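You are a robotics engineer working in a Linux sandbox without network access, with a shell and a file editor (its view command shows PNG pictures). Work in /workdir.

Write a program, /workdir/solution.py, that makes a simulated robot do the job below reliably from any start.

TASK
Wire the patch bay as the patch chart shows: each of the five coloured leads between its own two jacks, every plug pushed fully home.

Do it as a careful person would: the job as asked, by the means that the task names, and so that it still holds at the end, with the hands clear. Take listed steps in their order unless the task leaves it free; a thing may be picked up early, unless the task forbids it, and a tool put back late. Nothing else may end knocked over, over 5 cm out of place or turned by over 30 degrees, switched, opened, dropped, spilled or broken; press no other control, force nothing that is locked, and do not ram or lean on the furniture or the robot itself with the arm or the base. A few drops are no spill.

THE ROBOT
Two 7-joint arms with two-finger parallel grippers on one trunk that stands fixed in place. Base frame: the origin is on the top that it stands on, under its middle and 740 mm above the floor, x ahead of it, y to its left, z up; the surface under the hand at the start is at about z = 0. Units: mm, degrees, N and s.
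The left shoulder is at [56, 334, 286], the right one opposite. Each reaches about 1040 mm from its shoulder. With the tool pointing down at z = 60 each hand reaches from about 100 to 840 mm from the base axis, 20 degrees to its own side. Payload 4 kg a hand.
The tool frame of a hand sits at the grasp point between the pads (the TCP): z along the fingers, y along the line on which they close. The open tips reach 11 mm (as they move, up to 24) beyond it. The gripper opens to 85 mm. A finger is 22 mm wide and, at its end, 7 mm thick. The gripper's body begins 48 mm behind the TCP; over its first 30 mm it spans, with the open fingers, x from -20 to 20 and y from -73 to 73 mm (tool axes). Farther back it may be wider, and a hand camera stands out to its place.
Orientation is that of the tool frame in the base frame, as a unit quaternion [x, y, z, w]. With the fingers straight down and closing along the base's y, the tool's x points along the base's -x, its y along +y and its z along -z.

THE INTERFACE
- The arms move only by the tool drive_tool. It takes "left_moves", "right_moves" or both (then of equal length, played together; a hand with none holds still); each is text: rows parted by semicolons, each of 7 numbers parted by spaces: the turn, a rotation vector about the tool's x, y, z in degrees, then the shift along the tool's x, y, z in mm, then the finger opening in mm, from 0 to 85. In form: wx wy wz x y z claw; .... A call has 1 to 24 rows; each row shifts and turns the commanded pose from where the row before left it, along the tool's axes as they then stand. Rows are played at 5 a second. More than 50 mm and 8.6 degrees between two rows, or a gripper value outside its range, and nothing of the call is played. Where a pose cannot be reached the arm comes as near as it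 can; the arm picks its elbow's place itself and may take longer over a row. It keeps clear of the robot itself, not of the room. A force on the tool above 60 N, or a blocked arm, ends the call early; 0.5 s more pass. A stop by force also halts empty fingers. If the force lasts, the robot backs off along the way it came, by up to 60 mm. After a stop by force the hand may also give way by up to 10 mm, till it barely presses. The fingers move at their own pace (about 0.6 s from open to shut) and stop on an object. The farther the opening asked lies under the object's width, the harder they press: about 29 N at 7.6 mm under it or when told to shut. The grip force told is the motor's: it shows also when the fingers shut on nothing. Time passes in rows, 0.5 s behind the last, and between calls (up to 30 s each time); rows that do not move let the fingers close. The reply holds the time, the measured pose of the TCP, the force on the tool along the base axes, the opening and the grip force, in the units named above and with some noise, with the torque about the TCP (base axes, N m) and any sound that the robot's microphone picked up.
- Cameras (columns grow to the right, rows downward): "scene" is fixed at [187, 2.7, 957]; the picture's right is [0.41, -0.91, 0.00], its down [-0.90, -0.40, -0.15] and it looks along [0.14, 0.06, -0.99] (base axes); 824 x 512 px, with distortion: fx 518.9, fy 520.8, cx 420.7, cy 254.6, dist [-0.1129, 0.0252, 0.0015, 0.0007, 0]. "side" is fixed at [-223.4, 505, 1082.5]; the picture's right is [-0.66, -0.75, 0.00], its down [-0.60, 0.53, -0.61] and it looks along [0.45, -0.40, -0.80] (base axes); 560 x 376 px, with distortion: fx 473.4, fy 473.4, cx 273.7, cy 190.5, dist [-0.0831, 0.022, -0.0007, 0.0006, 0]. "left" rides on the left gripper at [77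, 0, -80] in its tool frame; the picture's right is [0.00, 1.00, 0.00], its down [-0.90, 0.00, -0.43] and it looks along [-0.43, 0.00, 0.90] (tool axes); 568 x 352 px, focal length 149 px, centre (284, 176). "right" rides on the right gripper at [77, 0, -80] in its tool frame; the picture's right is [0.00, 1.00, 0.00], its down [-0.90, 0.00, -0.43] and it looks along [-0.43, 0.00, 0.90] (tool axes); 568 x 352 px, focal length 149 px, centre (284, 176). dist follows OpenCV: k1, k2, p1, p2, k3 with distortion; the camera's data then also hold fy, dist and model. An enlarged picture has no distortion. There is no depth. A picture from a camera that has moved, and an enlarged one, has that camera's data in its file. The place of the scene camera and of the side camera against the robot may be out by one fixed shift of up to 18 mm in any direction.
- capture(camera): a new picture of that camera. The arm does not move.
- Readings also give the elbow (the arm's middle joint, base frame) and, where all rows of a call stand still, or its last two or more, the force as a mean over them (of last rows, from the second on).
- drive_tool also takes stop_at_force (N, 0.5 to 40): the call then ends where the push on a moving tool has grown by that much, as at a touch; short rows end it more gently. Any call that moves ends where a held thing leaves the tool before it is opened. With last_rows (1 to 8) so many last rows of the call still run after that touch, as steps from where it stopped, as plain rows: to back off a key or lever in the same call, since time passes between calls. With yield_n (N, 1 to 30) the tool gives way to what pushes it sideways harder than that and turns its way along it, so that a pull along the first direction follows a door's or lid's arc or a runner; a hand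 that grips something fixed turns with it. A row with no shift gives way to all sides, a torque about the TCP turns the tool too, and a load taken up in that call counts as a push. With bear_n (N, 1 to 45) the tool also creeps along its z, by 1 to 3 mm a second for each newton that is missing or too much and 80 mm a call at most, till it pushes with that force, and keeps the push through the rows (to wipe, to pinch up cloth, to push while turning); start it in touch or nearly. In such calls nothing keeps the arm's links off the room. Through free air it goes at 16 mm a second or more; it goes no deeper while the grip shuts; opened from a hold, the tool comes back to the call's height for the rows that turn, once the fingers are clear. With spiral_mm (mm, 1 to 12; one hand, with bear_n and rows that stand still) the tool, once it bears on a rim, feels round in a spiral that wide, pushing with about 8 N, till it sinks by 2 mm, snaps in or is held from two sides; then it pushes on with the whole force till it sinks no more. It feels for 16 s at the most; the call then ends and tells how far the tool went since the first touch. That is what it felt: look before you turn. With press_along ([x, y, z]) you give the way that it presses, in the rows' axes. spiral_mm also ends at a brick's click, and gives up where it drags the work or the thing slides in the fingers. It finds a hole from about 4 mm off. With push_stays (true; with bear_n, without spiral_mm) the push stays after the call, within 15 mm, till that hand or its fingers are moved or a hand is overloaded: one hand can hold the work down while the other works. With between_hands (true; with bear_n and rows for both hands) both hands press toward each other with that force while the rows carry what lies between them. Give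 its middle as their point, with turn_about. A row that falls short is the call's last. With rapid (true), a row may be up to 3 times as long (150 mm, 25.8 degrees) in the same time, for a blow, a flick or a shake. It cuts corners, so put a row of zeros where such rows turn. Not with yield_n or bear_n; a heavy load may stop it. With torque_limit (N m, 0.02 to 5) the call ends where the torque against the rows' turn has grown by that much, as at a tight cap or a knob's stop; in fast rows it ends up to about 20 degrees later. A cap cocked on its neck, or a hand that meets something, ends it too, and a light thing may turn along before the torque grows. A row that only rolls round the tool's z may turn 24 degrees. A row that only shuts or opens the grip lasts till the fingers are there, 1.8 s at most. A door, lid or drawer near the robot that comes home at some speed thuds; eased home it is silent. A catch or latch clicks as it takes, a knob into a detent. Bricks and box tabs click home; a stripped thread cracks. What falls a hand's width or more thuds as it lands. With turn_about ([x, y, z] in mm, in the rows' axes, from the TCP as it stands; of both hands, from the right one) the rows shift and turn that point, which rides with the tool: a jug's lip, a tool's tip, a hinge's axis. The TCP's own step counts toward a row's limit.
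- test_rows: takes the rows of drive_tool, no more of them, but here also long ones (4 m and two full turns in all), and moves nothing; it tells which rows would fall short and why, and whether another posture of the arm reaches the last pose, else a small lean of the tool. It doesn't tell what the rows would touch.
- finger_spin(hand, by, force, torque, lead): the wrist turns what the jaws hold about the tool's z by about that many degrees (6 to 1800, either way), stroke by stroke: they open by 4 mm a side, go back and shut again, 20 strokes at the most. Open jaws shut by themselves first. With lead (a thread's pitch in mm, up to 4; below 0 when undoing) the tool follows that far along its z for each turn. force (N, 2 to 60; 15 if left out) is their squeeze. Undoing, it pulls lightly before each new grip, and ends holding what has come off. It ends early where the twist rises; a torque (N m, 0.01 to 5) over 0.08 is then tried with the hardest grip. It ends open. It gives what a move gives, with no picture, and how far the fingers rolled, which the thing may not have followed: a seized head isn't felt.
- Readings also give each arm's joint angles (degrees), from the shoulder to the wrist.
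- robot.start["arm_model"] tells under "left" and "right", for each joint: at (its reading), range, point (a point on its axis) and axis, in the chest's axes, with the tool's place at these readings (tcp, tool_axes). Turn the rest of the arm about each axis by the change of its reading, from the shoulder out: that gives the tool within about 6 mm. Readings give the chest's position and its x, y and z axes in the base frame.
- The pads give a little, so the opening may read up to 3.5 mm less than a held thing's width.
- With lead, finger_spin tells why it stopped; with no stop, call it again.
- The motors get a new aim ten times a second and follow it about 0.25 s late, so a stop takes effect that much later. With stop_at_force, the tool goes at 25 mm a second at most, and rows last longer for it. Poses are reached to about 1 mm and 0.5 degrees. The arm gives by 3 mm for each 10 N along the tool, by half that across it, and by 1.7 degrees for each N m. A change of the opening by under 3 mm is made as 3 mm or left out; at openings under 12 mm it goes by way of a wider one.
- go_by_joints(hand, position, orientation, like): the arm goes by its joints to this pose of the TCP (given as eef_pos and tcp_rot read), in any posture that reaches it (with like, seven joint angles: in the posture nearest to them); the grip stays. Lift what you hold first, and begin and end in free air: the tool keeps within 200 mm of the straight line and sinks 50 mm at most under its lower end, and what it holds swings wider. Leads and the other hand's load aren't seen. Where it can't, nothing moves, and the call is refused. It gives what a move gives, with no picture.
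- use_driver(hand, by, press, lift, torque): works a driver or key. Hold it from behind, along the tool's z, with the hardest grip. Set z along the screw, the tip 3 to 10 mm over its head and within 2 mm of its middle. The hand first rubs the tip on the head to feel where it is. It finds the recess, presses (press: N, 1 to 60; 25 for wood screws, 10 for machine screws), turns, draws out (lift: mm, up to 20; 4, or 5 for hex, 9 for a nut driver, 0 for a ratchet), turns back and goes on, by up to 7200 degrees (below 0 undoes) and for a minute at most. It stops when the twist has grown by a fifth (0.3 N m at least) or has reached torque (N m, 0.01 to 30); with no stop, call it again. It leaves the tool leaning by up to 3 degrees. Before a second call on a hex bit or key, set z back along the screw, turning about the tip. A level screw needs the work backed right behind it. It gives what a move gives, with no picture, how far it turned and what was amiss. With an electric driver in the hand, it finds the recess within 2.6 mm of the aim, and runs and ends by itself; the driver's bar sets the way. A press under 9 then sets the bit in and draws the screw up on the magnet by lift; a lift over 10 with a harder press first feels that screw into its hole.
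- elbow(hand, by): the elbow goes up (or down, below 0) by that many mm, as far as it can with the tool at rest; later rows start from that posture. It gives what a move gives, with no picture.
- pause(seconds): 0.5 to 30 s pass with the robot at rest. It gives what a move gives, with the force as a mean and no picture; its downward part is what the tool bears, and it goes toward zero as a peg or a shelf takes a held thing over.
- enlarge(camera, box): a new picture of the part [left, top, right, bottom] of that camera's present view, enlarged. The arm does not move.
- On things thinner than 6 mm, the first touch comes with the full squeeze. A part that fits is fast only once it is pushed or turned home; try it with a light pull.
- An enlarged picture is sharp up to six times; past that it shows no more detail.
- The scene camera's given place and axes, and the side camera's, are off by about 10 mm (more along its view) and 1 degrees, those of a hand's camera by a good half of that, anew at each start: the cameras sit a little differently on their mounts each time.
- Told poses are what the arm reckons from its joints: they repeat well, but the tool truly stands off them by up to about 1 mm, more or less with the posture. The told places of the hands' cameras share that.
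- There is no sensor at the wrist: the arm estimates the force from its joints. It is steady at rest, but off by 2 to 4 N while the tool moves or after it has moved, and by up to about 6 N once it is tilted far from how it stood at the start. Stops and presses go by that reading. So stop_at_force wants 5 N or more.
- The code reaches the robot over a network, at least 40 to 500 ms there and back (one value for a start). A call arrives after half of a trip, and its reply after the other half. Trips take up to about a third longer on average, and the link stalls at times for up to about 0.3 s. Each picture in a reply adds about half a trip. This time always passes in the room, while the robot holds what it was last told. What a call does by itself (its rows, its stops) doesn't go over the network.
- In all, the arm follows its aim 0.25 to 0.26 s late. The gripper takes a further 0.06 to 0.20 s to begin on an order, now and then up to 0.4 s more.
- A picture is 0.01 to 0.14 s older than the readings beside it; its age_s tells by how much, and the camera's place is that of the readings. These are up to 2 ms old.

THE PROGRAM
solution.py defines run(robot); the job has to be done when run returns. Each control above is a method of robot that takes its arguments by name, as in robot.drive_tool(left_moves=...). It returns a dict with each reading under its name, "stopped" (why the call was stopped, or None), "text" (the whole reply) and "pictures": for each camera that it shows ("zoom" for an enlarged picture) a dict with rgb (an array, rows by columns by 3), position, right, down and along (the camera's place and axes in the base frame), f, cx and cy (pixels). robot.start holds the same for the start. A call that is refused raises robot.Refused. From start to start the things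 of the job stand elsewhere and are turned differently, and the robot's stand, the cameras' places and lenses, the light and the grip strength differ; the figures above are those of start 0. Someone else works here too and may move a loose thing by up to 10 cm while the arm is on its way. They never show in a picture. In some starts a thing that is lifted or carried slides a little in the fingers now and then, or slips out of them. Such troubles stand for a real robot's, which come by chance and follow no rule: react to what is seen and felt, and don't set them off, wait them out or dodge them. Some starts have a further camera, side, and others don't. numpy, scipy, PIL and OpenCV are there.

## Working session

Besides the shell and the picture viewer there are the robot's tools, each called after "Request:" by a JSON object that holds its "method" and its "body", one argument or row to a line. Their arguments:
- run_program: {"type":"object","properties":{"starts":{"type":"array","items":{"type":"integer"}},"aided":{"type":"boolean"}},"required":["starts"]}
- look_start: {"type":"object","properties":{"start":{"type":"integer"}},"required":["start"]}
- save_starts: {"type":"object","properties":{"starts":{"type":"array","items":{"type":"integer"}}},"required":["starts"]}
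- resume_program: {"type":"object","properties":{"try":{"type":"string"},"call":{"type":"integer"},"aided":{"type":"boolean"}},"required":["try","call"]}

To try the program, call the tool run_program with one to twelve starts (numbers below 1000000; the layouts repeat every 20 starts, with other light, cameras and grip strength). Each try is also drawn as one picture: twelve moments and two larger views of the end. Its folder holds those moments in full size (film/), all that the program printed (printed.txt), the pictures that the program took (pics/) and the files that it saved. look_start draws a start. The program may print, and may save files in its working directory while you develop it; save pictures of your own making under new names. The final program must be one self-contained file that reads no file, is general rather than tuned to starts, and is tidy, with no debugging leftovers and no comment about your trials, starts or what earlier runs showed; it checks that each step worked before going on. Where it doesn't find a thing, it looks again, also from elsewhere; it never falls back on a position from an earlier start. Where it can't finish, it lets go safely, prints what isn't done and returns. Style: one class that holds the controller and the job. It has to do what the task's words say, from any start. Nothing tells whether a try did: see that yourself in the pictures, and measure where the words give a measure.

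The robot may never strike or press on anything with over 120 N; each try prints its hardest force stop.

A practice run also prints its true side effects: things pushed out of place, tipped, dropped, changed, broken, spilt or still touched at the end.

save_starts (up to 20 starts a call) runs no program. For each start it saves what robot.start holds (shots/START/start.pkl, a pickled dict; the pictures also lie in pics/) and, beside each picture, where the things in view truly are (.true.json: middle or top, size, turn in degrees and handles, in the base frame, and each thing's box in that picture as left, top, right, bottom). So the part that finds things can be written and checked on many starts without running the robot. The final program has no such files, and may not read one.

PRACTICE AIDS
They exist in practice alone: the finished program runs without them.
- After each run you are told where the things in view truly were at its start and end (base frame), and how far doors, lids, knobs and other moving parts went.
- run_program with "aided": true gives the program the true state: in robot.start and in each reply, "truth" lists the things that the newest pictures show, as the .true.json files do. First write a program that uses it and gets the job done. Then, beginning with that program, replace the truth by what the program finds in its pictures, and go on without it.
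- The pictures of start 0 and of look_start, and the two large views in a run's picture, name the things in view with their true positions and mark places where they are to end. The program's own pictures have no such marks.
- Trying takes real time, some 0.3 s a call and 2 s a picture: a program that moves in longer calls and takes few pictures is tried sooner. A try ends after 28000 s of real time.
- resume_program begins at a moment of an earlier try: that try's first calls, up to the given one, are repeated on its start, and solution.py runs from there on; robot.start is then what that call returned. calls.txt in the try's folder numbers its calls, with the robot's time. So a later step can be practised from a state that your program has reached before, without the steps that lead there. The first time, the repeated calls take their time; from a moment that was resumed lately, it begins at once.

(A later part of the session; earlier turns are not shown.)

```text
truly, at the end (base frame, mm): red patch lead middle [258.0, 68.0, 117.0]; red plug middle [287.0, -22.0, 60.0], turned -34.0 degrees; red plug middle [331.0, 135.0, 60.0], turned 153.0 degrees; yellow patch lead middle [327.0, 33.0, 134.0]; yellow plug middle [283.0, 134.0, 60.0], turned -175.0 degrees; yellow plug middle [336.0, -60.0, 60.0], turned -160.0 degrees; blue patch lead middle [268.0, 27.0, 117.0]; blue plug middle [333.0, 57.0, 60.0], turned 99.0 degrees; blue plug middle [284.0, 95.0, 60.0], turned 165.0 degrees; green patch lead middle [251.0, 26.0, 115.0]; green plug middle [285.0, 56.0, 60.0], turned -127.0 degrees; green plug middle [334.0, 18.0, 60.0], turned 45.0 degrees; white patch lead middle [261.0, 49.0, 123.0]; white plug middle [288.0, -61.0, 60.0], turned 9.0 degrees; white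 plug middle [332.0, 96.0, 60.0], turned 128.0 degrees
2.13 true tilt 7 err [-9.   1.4 -2.9]
[265 t792 r2279]   hang  off [16.9  0.1  3.1] tilt 8@-55 plain 2.21 true tilt 8 err [ 0.7 -0.   0.3]
[270 t808 r2314]   hang  off [-0.5 -0.4 -0.1] tilt 8@-59 plain 2.23 true tilt 8 err [ 0.1 -0.5  0.1]
[272 t820 r2326]   caught angle 45.0 head 151 [ -6.7 -40.5]
[282 t834 r2375]   push [[-0.1, 14.8, 1.4], [0.4, 7.2, 2.6]] 11 head 15 74 [ 1.4 -0.5 -1.  -0.5 -0.2] 1.36 tilt 0.5 true 0 dcentre [ 1.2 -0.1 -0.2]
[292 t866 r2451]   push [[0.1, 16.0, 2.6], [0.1, 9.5, 2.0]] 1 head 105 45 [ 0.3 -1.4 -1.4  0.2 -0.2] 1.56 tilt 0.1 true 0 dcentre [ 0.2 -1.1 -0.2]
[294 t875 r2465] WIRE yellow
[294 t875 r2466]  pick left cost 2.1 angle 55.0 roll 0.0 head -75 swing
[328 t950 r2717]   WORK FREE True (array([ 14.7, -65.9]), np.True_) calls 22 [  60.8 -271.7  427. ]
[330 t950 r2729]   HOLD  55 [ 0.1 -0.2 -0.3 21.5 -0.7] 1.33 tilt 111.0 true 113 dcentre [-0.3 -0.3  0.7]
[330 t950 r2729]   LIFT [ 0.1 -0.2 23.6 76.5 -0.7] [  40.9  -32.3  480.  -165.4   -0.3   34.6] None [0.6, 0.4, -0.6] 14.0
[333 t968 r2753]  show left first left {'l': (6, 165, 45, 'anew'), 'r': (5, 45, 45, '')} cost 7.0 heads 165/45 z 245 slant -45 swing 
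[340 t982 r2783]   hang  off [ 24.6 -27.1  20.7] tilt 7@96 plain 2.86 true tilt 7 err [ 1.  -0.2 -0.2]
[344 t994 r2804]   hang  off [0.2 0.1 0.1] tilt 7@72 plain 2.93 true tilt 7 err [ 1.3 -0.5 -0.1]
[346 t1005 r2819]   caught angle 45.0 head 25 [  7.  -43.1]
[349 t1010 r2834]   HAND OVER
[354 t1038 r2884]  show right first right {'r': (5, 15, 45, ''), 'l': (6, 165, 45, '')} cost 1.2 heads 15/158 z 245 slant -45  
[361 t1050 r2908]   hang  off [  2.4 -19.   38.6] tilt 10@-161 plain 3.08 true tilt 10 err [ 1.  -0.4 -0.3]
[365 t1061 r2929]   hang  off [-0.1  0.1  0.1] tilt 10@-161 plain 3.12 true tilt 10 err [ 0.9 -0.3 -0.2]
[367 t1073 r2938]   caught angle 45.0 head 158 [ -2.9 -53.8]
[378 t1089 r2976]   push [[-0.6, 11.2, 2.9], [-0.6, 15.1, 3.4], [-0.6, 5.5, 2.2]] 5 head 15 45 [0.3 0.2 1.7 1.3 0.5] 1.42 tilt 1.6 true 1 dcentre [ 1.4  0.6 -0. ]
[384 t1106 r3005]   BAY [0.9 6.1 0.8] [0.36, 0.33] true [([309.0, 37.0, 27.0], -89.0)] [310.7  39.9 -87.8]
[389 t1117 r3033]   push [[-0.6, 12.8, 1.5], [-0.7, 18.3, 0.3], [-0.6, 6.7, 1.6]] 6 head 165 45 [-0.3 -0.5  1.2  0.8 -0.1] 1.30 tilt 1.1 true 0 dcentre [ 0.2 -0.5  0.2]
[407 t1178 r3105] inspect 3:0/1.52/1.52 8:0/1.45/1.45 7:0/1.60/1.60 2:0/1.80/1.80 0:0/1.78/1.78 10:0/1.42/1.42 11:0/1.91/1.91 1:0/1.55/1.55 5:0/2.01/2.01 6:0/1.98/1.98   
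[411 t1198 r3119] END seated 10 places 5

start 122: the program ran to its end; ended at 1467 s after 438 calls; force stops 0; side effects: none; picture: runs/051_start122/film.png
truly, at the start (base frame, mm): red patch lead middle [501.0, 413.0, 3.0]; red plug middle [461.0, 528.0, 7.0], turned -151.0 degrees; red plug middle [426.0, 509.0, 7.0], turned -151.0 degrees; yellow patch lead middle [273.0, 65.0, 3.0]; yellow plug middle [221.0, 176.0, 7.0], turned -145.0 degrees; yellow plug middle [188.0, 153.0, 7.0], turned -145.0 degrees; blue patch lead middle [305.0, -80.0, 3.0]; blue plug middle [243.0, 24.0, 7.0], turned -140.0 degrees; blue plug middle [212.0, -2.0, 7.0], turned -140.0 degrees; green patch lead middle [558.0, 191.0, 3.0]; green plug middle [438.0, 166.0, 7.0], turned -69.0 degrees; green plug middle [453.0, 129.0, 7.0], turned -69.0 degrees; white patch lead middle [333.0, 339.0, 25.0]; white plug middle [339.0, 435.0, 7.0], turned -146.0 degrees; white plug middle [313.0, 419.0, 7.0], turned -128.0 degrees; patch bay middle [373.0, 272.0, 27.0], turned -134.0 degrees
truly, at the end (base frame, mm): red patch lead middle [413.0, 255.0, 89.0]; red plug middle [458.0, 326.0, 60.0], turned -177.0 degrees; red plug middle [316.0, 246.0, 60.0], turned 4.0 degrees; yellow patch lead middle [364.0, 282.0, 160.0]; yellow plug middle [423.0, 359.0, 60.0], turned -86.0 degrees; yellow plug middle [323.0, 185.0, 60.0], turned 17.0 degrees; blue patch lead middle [351.0, 304.0, 82.0]; blue plug middle [404.0, 269.0, 60.0], turned 21.0 degrees; blue plug middle [396.0, 331.0, 60.0], turned -158.0 degrees; green patch lead middle [426.0, 273.0, 145.0]; green plug middle [369.0, 303.0, 60.0], turned -164.0 degrees; green plug middle [377.0, 241.0,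 60.0], turned 26.0 degrees; white patch lead middle [380.0, 279.0, 90.0]; white plug middle [289.0, 218.0, 60.0], turned -99.0 degrees; white plug middle [431.0, 298.0, 60.0], turned 94.0 degrees
165 slant -45 swing 
[274 t940 r2428]   hang  off [20.6  9.9 13.8] tilt 3@-110 plain 2.47 true tilt 3 err [-1.9  0.9 -0.2]
[278 t954 r2457]   hang  off [0.8 0.1 0.7] tilt 3@-103 plain 2.65 true tilt 3 err [-1.1  1.   0.6]
[280 t969 r2472]   caught angle 45.0 head -102 [ -2.4 -45.7]
[292 t991 r2531]   push [[9.2, 18.9, 5.7], [-0.6, 10.0, 1.0], [-0.7, 12.4, 1.2], [-0.5, 5.8, 0.3]] 2 head 60 55 [ 0.3  0.4  1.5  1.  -0.4] 1.32 tilt 0.9 true 1 dcentre [1.  0.3 0.6]
[307 t1031 r2603]   push [[0.2, 17.2, 1.9], [0.2, 6.9, 0.7]] 7 head -120 45 [-0.  -1.2  0.2 -0.8  0.3] 1.43 tilt 0.9 true 1 dcentre [-0.5 -1.1  0.2]
[309 t1043 r2617] WIRE green
[309 t1043 r2618]  pick left cost 1.1 angle 55.0 roll 0.0 head -25 
[325 t1107 r2728]  show left first left {'l': (8, -120, 55, ''), 'r': (3, 60, 45, '')} cost 4.6 heads -120/64 z 165 slant -10 swing 
[333 t1125 r2761]   hang  off [19.8 -3.5 -2.6] tilt 3@-112 plain 2.54 true tilt 3 err [-0.8 -0.2 -1.6]
[337 t1136 r2789]   hang  off [ 0.7 -0.1  0.2] tilt 3@-105 plain 2.56 true tilt 3 err [ 0.1 -0.4 -1.4]
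[339 t1150 r2807]   caught angle 45.0 head 24 [ -3.2 -45.9]
[350 t1172 r2859]   push [[-0.2, 11.9, 1.0], [-0.3, 17.3, 0.6], [-0.2, 7.2, 1.6]] 8 head -120 55 [-1.  -1.   0.8 -0.2  0.3] 1.43 tilt 0.5 true 1 dcentre [-1.1 -1.5  0.4]
[361 t1205 r2925]   push [[0.8, 9.7, 4.2], [-0.1, 10.9, 4.6], [-0.1, 4.6, 1.8]] 3 head 60 45 [ 0.2 -0.1 -0.3  0.1 -0. ] 1.45 tilt 0.2 true 1 dcentre [0.4 0.4 0.5]
[363 t1217 r2940] WIRE yellow
[363 t1217 r2941]  pick right cost 1.2 angle 45.0 roll 0.0 head -101 swing
[380 t1283 r3043]  show right first right {'r': (5, 60, 45, ''), 'l': (6, -135, 45, '')} cost 1.4 heads 60/-129 z 165 slant -45 swing 
[387 t1297 r3067]   hang  off [-15.7  34.5  12.7] tilt 3@-144 plain 2.64 true tilt 3 err [-1.4  1.  -0.3]
[391 t1310 r3088]   hang  off [ 0.6 -0.2  0.3] tilt 3@-139 plain 2.89 true tilt 3 err [-0.7  0.8  0. ]
[393 t1325 r3099]   caught angle 45.0 head -129 [ -2.  -47.3]
[405 t1345 r3137]   push [[8.5, 22.1, 7.3], [-1.4, 9.8, 1.0], [-1.5, 11.9, 0.7], [-1.4, 5.1, 0.3]] 5 head 60 45 [ 0.9 -0.1  0.8  0.8 -0.4] 1.37 tilt 0.9 true 0 dcentre [ 0.4 -0.5  0.2]
[417 t1381 r3181]   push [[1.1, 14.7, 1.3], [1.1, 6.0, 0.8]] 6 head -135 45 [-0.7 -1.2 -1.1  0.4  0.2] 1.37 tilt 0.7 true 1 dcentre [-1.2 -1.4  0.7]
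[436 t1454 r3246] inspect 0:0/1.63/1.63 10:1/1.55/1.55 11:0/1.54/1.54 1:0/1.57/1.57 2:0/1.41/1.41 7:0/1.58/1.58 8:0/1.54/1.54 3:0/1.34/1.34 5:0/1.91/1.91 6:1/1.91/1.91   
[438 t1467 r3259] END seated 10 places 5

start 123: the program ran to its end; ended at 1160 s after 340 calls; force stops 0; side effects: none; picture: runs/051_start123/film.png
truly, at the start (base frame, mm): red patch lead middle [367.0, 328.0, 3.0]; red plug middle [245.0, 336.0, 7.0], turned -84.0 degrees; red plug middle [249.0, 296.0, 7.0], turned -84.0 degrees; yellow patch lead middle [367.0, -161.0, 3.0]; yellow plug middle [248.0, -136.0, 7.0], turned -93.0 degrees; yellow plug middle [246.0, -175.0, 7.0], turned -93.0 degrees; blue patch lead middle [259.0, -231.0, 3.0]; blue plug middle [144.0, -191.0, 7.0], turned -100.0 degrees; blue plug middle [137.0, -231.0, 7.0], turned -100.0 degrees; green patch lead middle [414.0, 123.0, 3.0]; green plug middle [370.0, 9.0, 7.0], turned -11.0 degrees; green plug middle [410.0, 1.0, 7.0], turned -11.0 degrees; white patch lead middle [321.0, 250.0, 3.0]; white plug middle [199.0, 257.0, 7.0], turned -84.0 degrees; white plug middle [204.0, 217.0, 7.0], turned -84.0 degrees; patch chart middle [586.0, 69.0, 133.0], turned -91.0 degrees
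truly, at the end (base frame, mm): red patch lead middle [262.0, 52.0, 147.0]; red plug middle [250.0, 143.0, 60.0], turned 157.0 degrees; red plug middle [222.0, -18.0, 60.0], turned -75.0 degrees; yellow patch lead middle [280.0, 58.0, 91.0]; yellow plug middle [202.0, 137.0, 60.0], turned -145.0 degrees; yellow plug middle [274.0, -51.0, 60.0], turned 19.0 degrees; blue patch lead middle [183.0, 64.0, 91.0]; blue plug middle [259.0, 65.0, 60.0], turned 23.0 degrees; blue plug middle [207.0, 98.0, 60.0], turned -167.0 degrees; green patch lead middle [225.0, 101.0, 107.0]; green plug middle [212.0, 59.0, 60.0], turned -89.0 degrees; green plug middle [264.0, 27.0, 60.0], turned 107.0 degrees; white patch lead middle [237.0, 17.0, 166.0]; white plug middle [255.0, 104.0, 60.0], turned 114.0 degrees; white plug middle [226.0, -57.0, 60.0], turned -86.0 degrees
 [-0.5  0.3  0.5]
[189 t658 r1899]   hang  off [ 1.6 -0.3  0.7] tilt 3@-141 plain 2.95 true tilt 3 err [1.  0.1 1.2]
[191 t675 r1917]   caught angle 45.0 head 146 [ -2.7 -46.7]
[202 t697 r1975]   push [[-0.4, 10.9, 2.0], [-0.6, 16.5, 1.4], [-0.5, 5.3, 1.7]] 5 head 15 45 [ 2.  -0.2  1.9  1.6 -0.7] 1.45 tilt 1.9 true 1 dcentre [ 1.1 -0.8  0.3]
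[212 t734 r2067]   push [[-0.2, 15.6, 1.2], [-0.2, 6.1, 2.5]] 6 head 120 45 [ 0.2 -0.4  0.7 -0.2 -0.7] 1.28 tilt 0.5 true 1 dcentre [-0.4 -0.4 -0.8]
[214 t746 r2108] WIRE red
[214 t746 r2114]  pick left cost 0.9 angle 55.0 roll 0.0 head -91 
    !! refused after call 225 go_by_joints it found no way there; nothing moved {'position': [369.2, 228.17, 510.43], 'like': [-61.21, 13.4, -75.6, 68.93, -12.31, 105.12, 36.36]}
[230 t814 r2241]  show left first left {'l': (0, 150, 55, ''), 'r': (10, 30, 35, '')} cost 4.7 heads 150/40 z 245 slant -45 swing 
[237 t832 r2283]   hang  off [ -8.9 -20.3   6.6] tilt 4@155 plain 2.71 true tilt 3 err [ 0.9 -0.6 -0.4]
[241 t846 r2315]   hang  off [-0.2  0.2 -0. ] tilt 3@124 plain 2.90 true tilt 3 err [ 0.6 -0.6 -0.4]
[243 t863 r2336]   caught angle 35.0 head 40 [  2.6 -37.5]
[253 t883 r2394]   push [[-0.5, 15.8, 2.0], [-0.4, 8.5, 0.8]] 0 head 150 55 [ 1.  -0.1  1.1  1.   0.1] 1.34 tilt 1.1 true 1 dcentre [-0.8 -0.4  0.3]
[264 t917 r2486]   push [[-0.1, 13.1, 0.1], [-0.2, 18.9, 1.9], [-0.1, 5.5, 0.5]] 10 head 30 35 [ 0.1  0.3  0.7  0.8 -0.2] 1.32 tilt 0.8 true 1 dcentre [0.9 0.1 0.9]
[266 t928 r2516] WIRE white
[269 t937 r2527]  pick left cost 0.8 angle 45.0 roll 0.0 head -91 swing
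[284 t996 r2628]  show left first right {'r': (11, 15, 45, ''), 'l': (1, 105, 45, '')} cost 4.9 heads 125/15 z 249 slant -45 swing 
[291 t1011 r2659]   hang  off [-13.3  -9.8   7.5] tilt 4@138 plain 2.95 true tilt 3 err [ 1.3  0.  -1.4]
[295 t1025 r2691]   hang  off [-0.5 -0.1 -0.2] tilt 3@123 plain 3.08 true tilt 3 err [ 1.  -0.1 -1.6]
[297 t1039 r2704]   caught angle 45.0 head 15 [  2.2 -47.6]
[308 t1060 r2752]   push [[0.0, 13.9, 1.3], [-0.1, 20.2, 2.4], [0.0, 5.3, 0.4]] 11 head 15 45 [ 0.3 -0.8  0.4  0.6 -0.4] 1.29 tilt 1.0 true 1 dcentre [ 1.2 -0.5  0.4]
[318 t1091 r2816]   push [[0.5, 18.5, 5.1], [0.5, 9.9, 4.6]] 1 head 105 45 [-0.5 -0.8 -0.7  1.1  0. ] 1.53 tilt 1.1 true 0 dcentre [ 0.2 -0.7 -0.6]
[334 t1144 r2904] inspect 2:0/1.41/1.41 7:0/1.65/1.65 8:0/1.22/1.22 3:0/1.65/1.65 5:0/1.77/1.77 6:0/1.81/1.81 0:0/1.74/1.74 10:0/1.88/1.88 11:0/1.93/1.93 1:1/1.45/1.45   
[338 t1160 r2916] END seated 10 places 5

start 124: the program ran to its end; ended at 1142 s after 371 calls; force stops 0; side effects: none; picture: runs/051_start124/film.png
truly, at the start (base frame, mm): red patch lead middle [294.0, 377.0, 2.0]; red plug middle [177.0, 345.0, 7.0], turned -64.0 degrees; red plug middle [194.0, 309.0, 7.0], turned -64.0 degrees; yellow patch lead middle [356.0, -154.0, 3.0]; yellow plug middle [235.0, -141.0, 7.0], turned -87.0 degrees; yellow plug middle [237.0, -180.0, 7.0], turned -87.0 degrees; blue patch lead middle [398.0, -231.0, 3.0]; blue plug middle [277.0, -216.0, 7.0], turned -88.0 degrees; blue plug middle [279.0, -256.0, 7.0], turned -88.0 degrees; green patch lead middle [372.0, 120.0, 3.0]; green plug middle [394.0, -1.0, 7.0], turned 25.0 degrees; green plug middle [430.0, 16.0, 7.0], turned 25.0 degrees; white patch lead middle [434.0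, 251.0, 3.0]; white plug middle [333.0, 267.0, 7.0], turned -75.0 degrees; white plug middle [343.0, 228.0, 7.0], turned -75.0 degrees; patch chart middle [572.0, 73.0, 133.0], turned -90.0 degrees
truly, at the end (base frame, mm): red patch lead middle [288.0, 50.0, 94.0]; red plug middle [285.0, 142.0, 60.0], turned 149.0 degrees; red plug middle [215.0, -5.0, 60.0], turned -34.0 degrees; yellow patch lead middle [256.0, 54.0, 159.0]; yellow plug middle [238.0, 150.0, 60.0], turned -108.0 degrees; yellow plug middle [257.0, -50.0, 60.0], turned 38.0 degrees; blue patch lead middle [292.0, 116.0, 97.0]; blue plug middle [232.0, 111.0, 60.0], turned -96.0 degrees; blue plug middle [274.0, 65.0, 60.0], turned 95.0 degrees; green patch lead middle [274.0, 94.0, 102.0]; green plug middle [226.0, 72.0, 60.0], turned -177.0 degrees; green plug middle [268.0, 27.0, 60.0], turned 18.0 degrees; white patch lead middle [200.0, 49.0, 96.0]; white plug middle [209.0, -43.0, 60.0], turned -99.0 degrees; white plug middle [279.0, 104.0, 60.0], turned 167.0 degrees
, [-0.2, 8.1, 4.2]] 0 head 165 45 [-0.   0.1  0.7  0.4  0.3] 1.32 tilt 0.3 true 0 dcentre [ 0.1  0.2 -0.4]
[230 t700 r2033]   push [[0.1, 15.1, 3.0], [0.1, 8.7, 2.4]] 10 head 45 45 [-0.4 -0.6 -0.3  0.7 -0.5] 1.61 tilt 0.9 true 1 dcentre [0.7 0.  0.4]
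[232 t712 r2046] WIRE white
[233 t718 r2058]  pick left cost 2.3 angle 66.0 roll 0.0 head -66 swing
[248 t776 r2191]  show left first left {'l': (1, -180, 66, ''), 'r': (11, 45, 45, '')} cost 7.5 heads -180/29 z 245 slant -45 swing 
[255 t789 r2230]   hang  off [  2.7 -42.3  13.6] tilt 15@-153 plain 1.93 true tilt 2 err [23.1 -2.2 14. ]
[259 t802 r2260]   hang  off [-21.6   0.7 -13.9] tilt 2@10 plain 2.71 true tilt 2 err [ 0.4  1.  -0.3]
[264 t820 r2291]   hang  off [-0.6 -0.1 -0.3] tilt 3@10 plain 2.58 true tilt 2 err [-0.1  1.  -0.6]
[266 t832 r2306]   caught angle 45.0 head 29 [  0.  -42.8]
[277 t856 r2410]   PUSH FAILED [[13.6, 3.4, 1.6], [13.6, 2.1, 3.5]] 1 head -180 66 [-1.5  0.5 -0.2  2.4 -0.8] 1.18 tilt 2.6 true 1 dcentre [-0.1  1.2 -0. ]
[286 t877 r2486]   push [[0.4, 15.7, 3.8], [0.5, 5.7, 4.1]] 1 head -180 66 [-1.3  0.6 -0.   0.1 -0.9] 1.32 tilt 0.6 true 0 dcentre [-0.4  0.5  0.5]
[296 t907 r2572]   push [[-0.4, 14.1, 6.0], [-0.3, 5.1, 3.9]] 11 head 45 45 [ 0.2  0.9 -1.2  0.3 -0.2] 1.64 tilt 0.4 true 0 dcentre [0.8 0.1 0. ]
[298 t918 r2583] WIRE yellow
[298 t918 r2585]  pick right cost 1.0 angle 55.0 roll 0.0 head -78 
    !! refused after call 311 go_by_joints it found no way there; nothing moved {'position': [346.7, 37.28, 544.2], 'like': [11.68, 23.33, -24.36, 51.99, -36.98, 104.72, -98.55]}
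[314 t978 r2694]  show right first right {'r': (5, 45, 55, ''), 'l': (6, 165, 45, '')} cost 2.7 heads 45/169 z 245 slant -45 swing 
[322 t994 r2725]   hang  off [-7.3 21.1 10.1] tilt 3@-146 plain 2.76 true tilt 3 err [1.2 0.5 0.1]
[326 t1006 r2749]   hang  off [-1.5 -0.4 -0.5] tilt 2@-135 plain 3.08 true tilt 3 err [-0.2  0.1 -0.4]
[328 t1019 r2760]   caught angle 45.0 head 169 [ -1.6 -47. ]
[339 t1037 r2801]   push [[0.0, 13.1, 1.8], [-0.1, 18.0, 2.1], [0.0, 7.9, 2.0]] 5 head 45 55 [ 2.2 -0.5  1.2  1.5 -0.1] 1.59 tilt 1.1 true 1 dcentre [ 0.5 -0.3  0.7]
[350 t1072 r2883]   push [[0.2, 20.2, 1.5], [0.2, 11.6, 1.6]] 6 head 165 45 [-0.9  0.3 -0.6  0.  -0.1] 1.39 tilt 0.3 true 0 dcentre [-0.1  0.3 -0. ]
[368 t1132 r2950] inspect 3:0/1.51/1.51 8:0/1.64/1.64 7:0/1.43/1.43 2:0/1.27/1.27 0:1/1.53/1.53 10:0/1.93/1.93 1:0/1.27/1.27 11:0/1.46/1.46 5:0/1.86/1.86 6:0/2.11/2.11   
[370 t1142 r2957] END seated 10 places 5

start 135: the program ran to its end; ended at 1120 s after 379 calls; force stops 0; side effects: none; picture: runs/051_start135/film.png
truly, at the start (base frame, mm): red patch lead middle [525.0, 452.0, 3.0]; red plug middle [436.0, 529.0, 7.0], turned -129.0 degrees; red plug middle [411.0, 498.0, 7.0], turned -129.0 degrees; yellow patch lead middle [352.0, 9.0, 3.0]; yellow plug middle [271.0, 101.0, 7.0], turned -129.0 degrees; yellow plug middle [246.0, 70.0, 7.0], turned -129.0 degrees; blue patch lead middle [176.0, 18.0, 3.0]; blue plug middle [137.0, 133.0, 7.0], turned -151.0 degrees; blue plug middle [102.0, 114.0, 7.0], turned -151.0 degrees; green patch lead middle [527.0, 195.0, 5.0]; green plug middle [431.0, 123.0, 7.0], turned -42.0 degrees; green plug middle [457.0, 93.0, 7.0], turned -43.0 degrees; white patch lead middle [538.0, 319.0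, 5.0]; white plug middle [499.0, 436.0, 7.0], turned -153.0 degrees; white plug middle [469.0, 417.0, 7.0], turned -154.0 degrees; patch chart middle [607.0, 12.0, 133.0], turned -134.0 degrees
truly, at the end (base frame, mm): red patch lead middle [391.0, 258.0, 95.0]; red plug middle [431.0, 340.0, 60.0], turned 175.0 degrees; red plug middle [303.0, 238.0, 60.0], turned 1.0 degrees; yellow patch lead middle [394.0, 258.0, 128.0]; yellow plug middle [392.0, 367.0, 60.0], turned -170.0 degrees; yellow plug middle [321.0, 179.0, 60.0], turned 20.0 degrees; blue patch lead middle [320.0, 287.0, 115.0]; blue plug middle [387.0, 276.0, 60.0], turned 46.0 degrees; blue plug middle [369.0, 335.0, 60.0], turned -153.0 degrees; green patch lead middle [403.0, 265.0, 78.0]; green plug middle [348.0, 303.0, 60.0], turned 179.0 degrees; green plug middle [365.0, 243.0, 60.0], turned -8.0 degrees; white patch lead middle [340.0, 254.0, 164.0]; white plug middle [281.0, 206.0, 60.0], turned 147.0 degrees; white plug middle [409.0, 308.0, 60.0], turned -103.0 degrees
RE white
[227 t691 r2046]  pick left cost 1.3 angle 55.0 roll 4.0 head -118 
[233 t698 r2060]   NOT SIGHTED [] None
[241 t714 r2104] survey left [-208.   34.]  w[-118,90,8,-141,2] w[-124,112,9,-159,8] y[193,37,8,-91,-4] y[235,34,8,-95,3]
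[241 t714 r2104] WIRE white
[241 t714 r2113]  pick left cost 3.5 angle 55.0 roll 8.0 head -158 
[251 t753 r2154]   TAKE FAILED [(245, 24, 94, ''), (248, 24, 48, ''), (249, 24, 36, 'stop'), (250, 24, 36, ''), (251, 24, 260, '')] [519.3 313.8   8.5  75.    5. ]
[256 t759 r2169] survey left [-125.  112.]  w[-126,112,8,-161,5] w[-119,89,8,-140,-4] y[192,37,8,-91,-4] y[233,35,8,-94,3]
[256 t759 r2169] WIRE white
[256 t759 r2172]  pick left cost 7.5 angle 35.0 roll -8.0 head -140 
[269 t810 r2285]  show left first right {'r': (11, 60, 45, ''), 'l': (1, 105, 35, '')} cost 5.6 heads -138/60 z 209 slant -45 swing 
[276 t824 r2331]   hang  off [-11.9 -11.2   9.3] tilt 4@-112 plain 3.36 true tilt 4 err [ 0.2 -1.   0.5]
[280 t839 r2360]   hang  off [-0.2  0.1 -0. ] tilt 4@-105 plain 3.31 true tilt 4 err [ 0.1 -0.9  0.4]
[282 t852 r2375]   caught angle 45.0 head 60 [ -3.2 -45.9]
[293 t869 r2418]   push [[0.8, 9.8, 0.7], [-0.2, 12.8, 1.9], [-0.2, 4.2, 2.3]] 11 head 60 45 [-0.5 -0.1 -0.6  0.2 -0. ] 1.36 tilt 0.3 true 0 dcentre [ 0.2 -0.4 -0.8]
[304 t908 r2516]   push [[1.7, 14.9, 1.7], [-0.9, 16.8, 3.1], [-0.8, 6.1, 1.9]] 1 head 105 35 [-1.1 -1.7  0.3  0.5  0.2] 1.64 tilt 0.5 true 0 dcentre [-0.5 -1.8 -0.5]
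[306 t918 r2537] WIRE yellow
[306 t918 r2539]  pick left cost 1.4 angle 55.0 roll -4.0 head -91 swing
[324 t982 r2652]  show left first left {'l': (6, -135, 55, ''), 'r': (5, 60, 45, '')} cost 1.6 heads -135/55 z 245 slant -45 swing 
[333 t1000 r2697]   hang  off [21.  -6.8 11.2] tilt 3@-124 plain 3.00 true tilt 3 err [ 1.7 -0.1  0.2]
[337 t1012 r2719]   hang  off [-0.7 -0.  -0.3] tilt 3@-125 plain 3.04 true tilt 3 err [ 1.  -0.1 -0.1]
[339 t1026 r2732]   caught angle 45.0 head 15 [ -2.5 -46.8]
[350 t1044 r2771]   push [[-0.2, 12.3, 1.1], [-0.3, 16.5, 1.2], [-0.2, 7.0, 2.2]] 6 head -135 55 [-0.  -0.4 -0.8  1.1  0.6] 1.66 tilt 1.6 true 2 dcentre [ 0.1 -0.5 -0.6]
[361 t1073 r2830]   push [[0.1, 10.2, 0.2], [-0.2, 13.6, 1.3], [-0.2, 5.8, 1.8]] 5 head 60 45 [ 0.2  0.1 -0.6  0.5  0. ] 1.38 tilt 0.5 true 0 dcentre [ 0.1  0.1 -0.7]
[377 t1111 r2889] inspect 8:1/1.36/1.36 3:1/1.68/1.68 2:0/1.46/1.46 7:0/1.51/1.51 0:-1/1.07/1.07 10:0/1.68/1.68 11:1/2.11/2.11 1:0/1.54/1.54 6:0/1.62/1.62 5:0/2.25/2.25   
[379 t1120 r2895] END seated 10 places 7

start 138: the program ran to its end; ended at 1055 s after 355 calls; force stops 0; side effects: none; picture: runs/051_start138/film.png
truly, at the start (base frame, mm): red patch lead middle [451.0, 294.0, 3.0]; red plug middle [337.0, 337.0, 7.0], turned -101.0 degrees; red plug middle [329.0, 298.0, 7.0], turned -101.0 degrees; yellow patch lead middle [389.0, -172.0, 3.0]; yellow plug middle [271.0, -140.0, 7.0], turned -96.0 degrees; yellow plug middle [267.0, -179.0, 7.0], turned -96.0 degrees; blue patch lead middle [267.0, -271.0, 3.0]; blue plug middle [170.0, -198.0, 7.0], turned -117.0 degrees; blue plug middle [151.0, -234.0, 7.0], turned -117.0 degrees; green patch lead middle [478.0, 74.0, 3.0]; green plug middle [444.0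, -43.0, 7.0], turned -7.0 degrees; green plug middle [484.0, -48.0, 7.0], turned -7.0 degrees; white patch lead middle [274.0, 220.0, 3.0]; white plug middle [168.0, 279.0, 7.0], turned -109.0 degrees; white plug middle [154.0, 241.0, 7.0], turned -110.0 degrees; patch chart middle [629.0, -14.0, 133.0], turned -91.0 degrees
truly, at the end (base frame, mm): red patch lead middle [304.0, 43.0, 93.0]; red plug middle [311.0, 132.0, 60.0], turned 167.0 degrees; red plug middle [224.0, -7.0, 60.0], turned -29.0 degrees; yellow patch lead middle [216.0, 46.0, 119.0]; yellow plug middle [260.0, -57.0, 60.0], turned 29.0 degrees; yellow plug middle [265.0, 144.0, 60.0], turned -143.0 degrees; blue patch lead middle [215.0, 56.0, 113.0]; blue plug middle [291.0, 56.0, 60.0], turned 59.0 degrees; blue plug middle [254.0, 106.0, 60.0], turned -157.0 degrees; green patch lead middle [205.0, 25.0, 115.0]; green plug middle [280.0, 18.0, 60.0], turned 27.0 degrees; green plug middle [244.0, 69.0, 60.0], turned 176.0 degrees; white patch lead middle [209.0, 49.0, 118.0]; white plug middle [214.0, -44.0, 60.0], turned 47.0 degrees; white plug middle [301.0, 94.0, 60.0], turned -170.0 degrees
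37]   push [[-0.4, 11.5, 0.0], [-0.4, 16.0, 0.7], [-0.3, 6.3, 0.8]] 0 head -180 55 [-0.3 -0.5  0.4  1.3  0.5] 1.49 tilt 1.3 true 2 dcentre [ 0.6 -0.6  0.2]
[224 t657 r1793]   BAY [ 0.6 -7.2 -1.2] [0.33, 0.33] true [([262.0, 43.0, 27.0], -105.0)] [ 264.1   38.5 -105.9]
[229 t671 r1823]   push [[-0.4, 12.4, 3.0], [-0.5, 18.7, 3.6], [-0.4, 9.1, 4.3]] 10 head 45 45 [ 0.6 -0.1 -1.2  1.2  0. ] 1.35 tilt 1.2 true 1 dcentre [ 2.8 -0.4  2. ]
[231 t682 r1831] WIRE white
[231 t682 r1844]  pick right cost 0.7 angle 45.0 roll 0.0 head -94 
[245 t736 r1948]  show right first right {'r': (11, 60, 45, ''), 'l': (1, 105, 45, '')} cost 4.4 heads 60/176 z 245 slant -45 swing 
[252 t749 r1975]   hang  off [-16.2  15.4   4.1] tilt 3@-28 plain 2.60 true tilt 3 err [ 1.  -0.8  0.1]
[256 t761 r2004]   hang  off [-0.9  0.  -0.5] tilt 4@-23 plain 2.62 true tilt 3 err [ 0.1 -0.7 -0.4]
[258 t772 r2017]   caught angle 45.0 head 176 [ -1.4 -41.9]
[268 t791 r2083]   push [[-0.4, 15.7, 2.7], [-0.3, 7.8, 2.7]] 11 head 60 45 [3.2 0.3 1.6 0.7 0.6] 1.48 tilt 1.3 true 2 dcentre [ 2.3 -0.5  2.7]
[278 t818 r2150]   push [[-0.0, 14.8, 2.9], [-0.0, 7.9, 2.0]] 1 head 105 45 [-1.9 -0.7 -0.2 -0.3 -0.5] 1.54 tilt 0.4 true 0 dcentre [ 0.4 -0.2  0.3]
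[280 t829 r2169] WIRE yellow
[283 t838 r2186]  pick right cost 1.1 angle 55.0 roll 0.0 head -81 swing
[299 t893 r2286]  show right first right {'r': (5, 45, 55, ''), 'l': (6, 165, 45, '')} cost 1.9 heads 45/148 z 165 slant -45 swing 
[306 t907 r2322]   hang  off [13.2 12.6  9.3] tilt 3@-70 plain 2.92 true tilt 3 err [ 0.4 -0.1  0.3]
[310 t920 r2349]   hang  off [-1.6  0.1 -0.5] tilt 4@-45 plain 2.88 true tilt 3 err [-1.   0.1 -0.3]
[312 t933 r2361]   caught angle 45.0 head 148 [ -2.4 -43.1]
[324 t957 r2432]   push [[-0.5, 12.8, 0.5], [-0.6, 17.6, 3.0], [-0.5, 8.0, 1.0]] 5 head 45 55 [3.3 0.3 1.7 1.9 0.1] 1.35 tilt 1.9 true 2 dcentre [ 2.5 -0.1  1.8]
[330 t979 r2486]   BAY [-2.3  8.4  1. ] [0.31, 0.29] true [([262.0, 43.0, 27.0], -105.0)] [ 263.4   45.4 -104.8]
[335 t992 r2514]   push [[-0.6, 11.8, 1.9], [-0.6, 18.3, 1.6], [-0.6, 6.9, 0.5]] 6 head 165 45 [ 0.2 -1.1 -0.1  0.1  1. ] 1.34 tilt 1.0 true 0 dcentre [ 0.4 -0.8 -0.4]
[346 t1033 r2567]   BEGIN FAILED left False [114.2 144.5 259.4 -12.8  -0.4  35.2] [ 84.9 147.9 233.6 -29.9   0.   35. ] None
[352 t1046 r2595] inspect 3:0/1.80/1.80 8:0/1.56/1.56 2:0/1.97/1.97 7:0/1.81/1.81 0:0/2.20/2.20 10:0/1.52/1.52 11:0/1.76/1.76 1:0/1.86/1.86 5:0/1.97/1.97 6:0/2.15/2.15   
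[354 t1055 r2602] END seated 10 places 5

start 139: the program ran to its end; ended at 1047 s after 328 calls; force stops 0; side effects: none; picture: runs/051_start139/film.png
truly, at the start (base frame, mm): red patch lead middle [348.0, 322.0, 3.0]; red plug middle [228.0, 344.0, 7.0], turned -91.0 degrees; red plug middle [227.0, 304.0, 7.0], turned -91.0 degrees; yellow patch lead middle [219.0, -132.0, 3.0]; yellow plug middle [114.0, -70.0, 7.0], turned -111.0 degrees; yellow plug middle [99.0, -107.0, 7.0], turned -111.0 degrees; blue patch lead middle [245.0, -217.0, 3.0]; blue plug middle [127.0, -186.0, 7.0], turned -96.0 degrees; blue plug middle [123.0, -225.0, 7.0], turned -96.0 degrees; green patch lead middle [385.0, 155.0, 3.0]; green plug middle [366.0, 35.0, 7.0], turned 1.0 degrees; green plug middle [406.0, 35.0, 7.0], turned 1.0 degrees; white patch lead middle [180.0, 189.0, 3.0]; white plug middle [64.0, 186.0, 7.0], turned -90.0 degrees; white plug middle [64.0, 146.0, 7.0], turned -90.0 degrees; patch chart middle [568.0, -1.0, 133.0], turned -94.0 degrees
truly, at the end (base frame, mm): red patch lead middle [312.0, 48.0, 103.0]; red plug middle [295.0, 138.0, 60.0], turned 146.0 degrees; red plug middle [245.0, -18.0, 60.0], turned -57.0 degrees; yellow patch lead middle [222.0, 28.0, 121.0]; yellow plug middle [293.0, -57.0, 60.0], turned 5.0 degrees; yellow plug middle [247.0, 138.0, 60.0], turned 160.0 degrees; blue patch lead middle [232.0, 34.0, 116.0]; blue plug middle [294.0, 60.0, 60.0], turned 79.0 degrees; blue plug middle [247.0, 99.0, 60.0], turned -98.0 degrees; green patch lead middle [215.0, 23.0, 102.0]; green plug middle [294.0, 21.0, 60.0], turned -42.0 degrees; green plug middle [246.0, 60.0, 60.0], turned 117.0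 degrees; white patch lead middle [219.0, 34.0, 115.0]; white plug middle [245.0, -56.0, 60.0], turned 32.0 degrees; white plug middle [295.0, 99.0, 60.0], turned -118.0 degrees
 left first left {'l': (0, 150, 45, ''), 'r': (10, 30, 45, '')} cost 1.6 heads 150/21 z 165 slant -45 swing 
[180 t596 r1668]   hang  off [-12.3 -15.7   5.8] tilt 3@137 plain 2.56 true tilt 3 err [-0.1 -0.1 -1.2]
[184 t608 r1698]   hang  off [-0.4 -0.4  0. ] tilt 3@148 plain 2.71 true tilt 3 err [-0.5 -0.6 -1.2]
[186 t619 r1711]   caught angle 45.0 head 21 [  1.6 -47.2]
[197 t638 r1765]   push [[-0.4, 10.3, 1.6], [-0.5, 16.6, 1.5], [-0.4, 3.2, 2.4]] 0 head 150 45 [-1.   0.2  0.9  1.   0.3] 1.34 tilt 1.4 true 1 dcentre [0.3 0.2 1.2]
[208 t671 r1847]   push [[-0.5, 12.4, 2.7], [-0.6, 18.3, 1.5], [-0.5, 6.9, 1.5]] 10 head 30 45 [0.5 0.2 0.6 0.6 0.6] 1.20 tilt 1.0 true 1 dcentre [-0.3  0.3  1.8]
[210 t683 r1858] WIRE white
[210 t683 r1874]  pick right cost 1.1 angle 55.0 roll 0.0 head -89 
[224 t736 r1996]  show right first right {'r': (11, 30, 55, ''), 'l': (1, 105, 45, '')} cost 2.8 heads 30/134 z 245 slant -45 swing 
[231 t750 r2031]   hang  off [-21.2  24.9  -1. ] tilt 13@18 plain 2.46 true tilt 12 err [-1.6 -0.9 -1.7]
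[235 t762 r2063]   hang  off [2.1 0.2 1.3] tilt 12@40 plain 2.47 true tilt 12 err [ 0.8 -1.3 -0.5]
[237 t777 r2083]   caught angle 45.0 head 134 [  7.5 -35.1]
[248 t798 r2155]   push [[-0.9, 11.8, 0.9], [-1.0, 17.7, 1.9], [-0.9, 7.4, 1.2]] 11 head 30 55 [ 1.3 -0.1  1.3  0.6  0.2] 1.20 tilt 0.7 true 1 dcentre [0.6 0.3 1. ]
[258 t828 r2224]   push [[-0.2, 14.2, 1.3], [-0.2, 6.4, 2.5]] 1 head 105 45 [ 0.3  0.2  0.3 -1.4 -0.4] 1.39 tilt 1.5 true 0 dcentre [0.9 0.7 0.4]
[260 t838 r2243] WIRE yellow
[260 t838 r2245]  pick left cost 1.0 angle 55.0 roll 0.0 head -111 
[276 t898 r2371]  show left first left {'l': (6, 165, 55, ''), 'r': (5, 45, 45, '')} cost 3.5 heads 165/48 z 245 slant -45 swing 
[283 t914 r2414]   hang  off [16.1 -6.5  2.2] tilt 3@106 plain 2.79 true tilt 3 err [-0.4 -0.3 -0.7]
[287 t929 r2439]   hang  off [-0.4  0.1 -0.3] tilt 3@84 plain 2.89 true tilt 3 err [-0.8 -0.  -1. ]
[289 t940 r2454]   caught angle 45.0 head 28 [  2.7 -44.5]
[300 t963 r2525]   push [[-1.0, 16.3, 1.4], [-1.0, 11.0, 1.6]] 6 head 165 55 [-0.2  0.3  1.5  1.  -0.5] 1.58 tilt 1.2 true 2 dcentre [0.2 0.5 1.2]
[310 t993 r2596]   push [[-0.3, 14.4, 1.3], [-0.2, 7.4, 2.0]] 5 head 45 45 [-0.8 -0.1 -0.1  0.1 -0.3] 1.31 tilt 0.5 true 1 dcentre [ 0.3 -0.1  1.4]
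[326 t1037 r2649] inspect 8:1/1.31/1.31 3:0/1.64/1.64 7:0/1.53/1.53 2:0/1.72/1.72 0:0/1.24/1.24 10:0/1.58/1.58 11:1/1.93/1.93 1:-0/1.92/1.92 6:0/1.42/1.42 5:1/2.17/2.17   
[328 t1047 r2661] END seated 10 places 5
```

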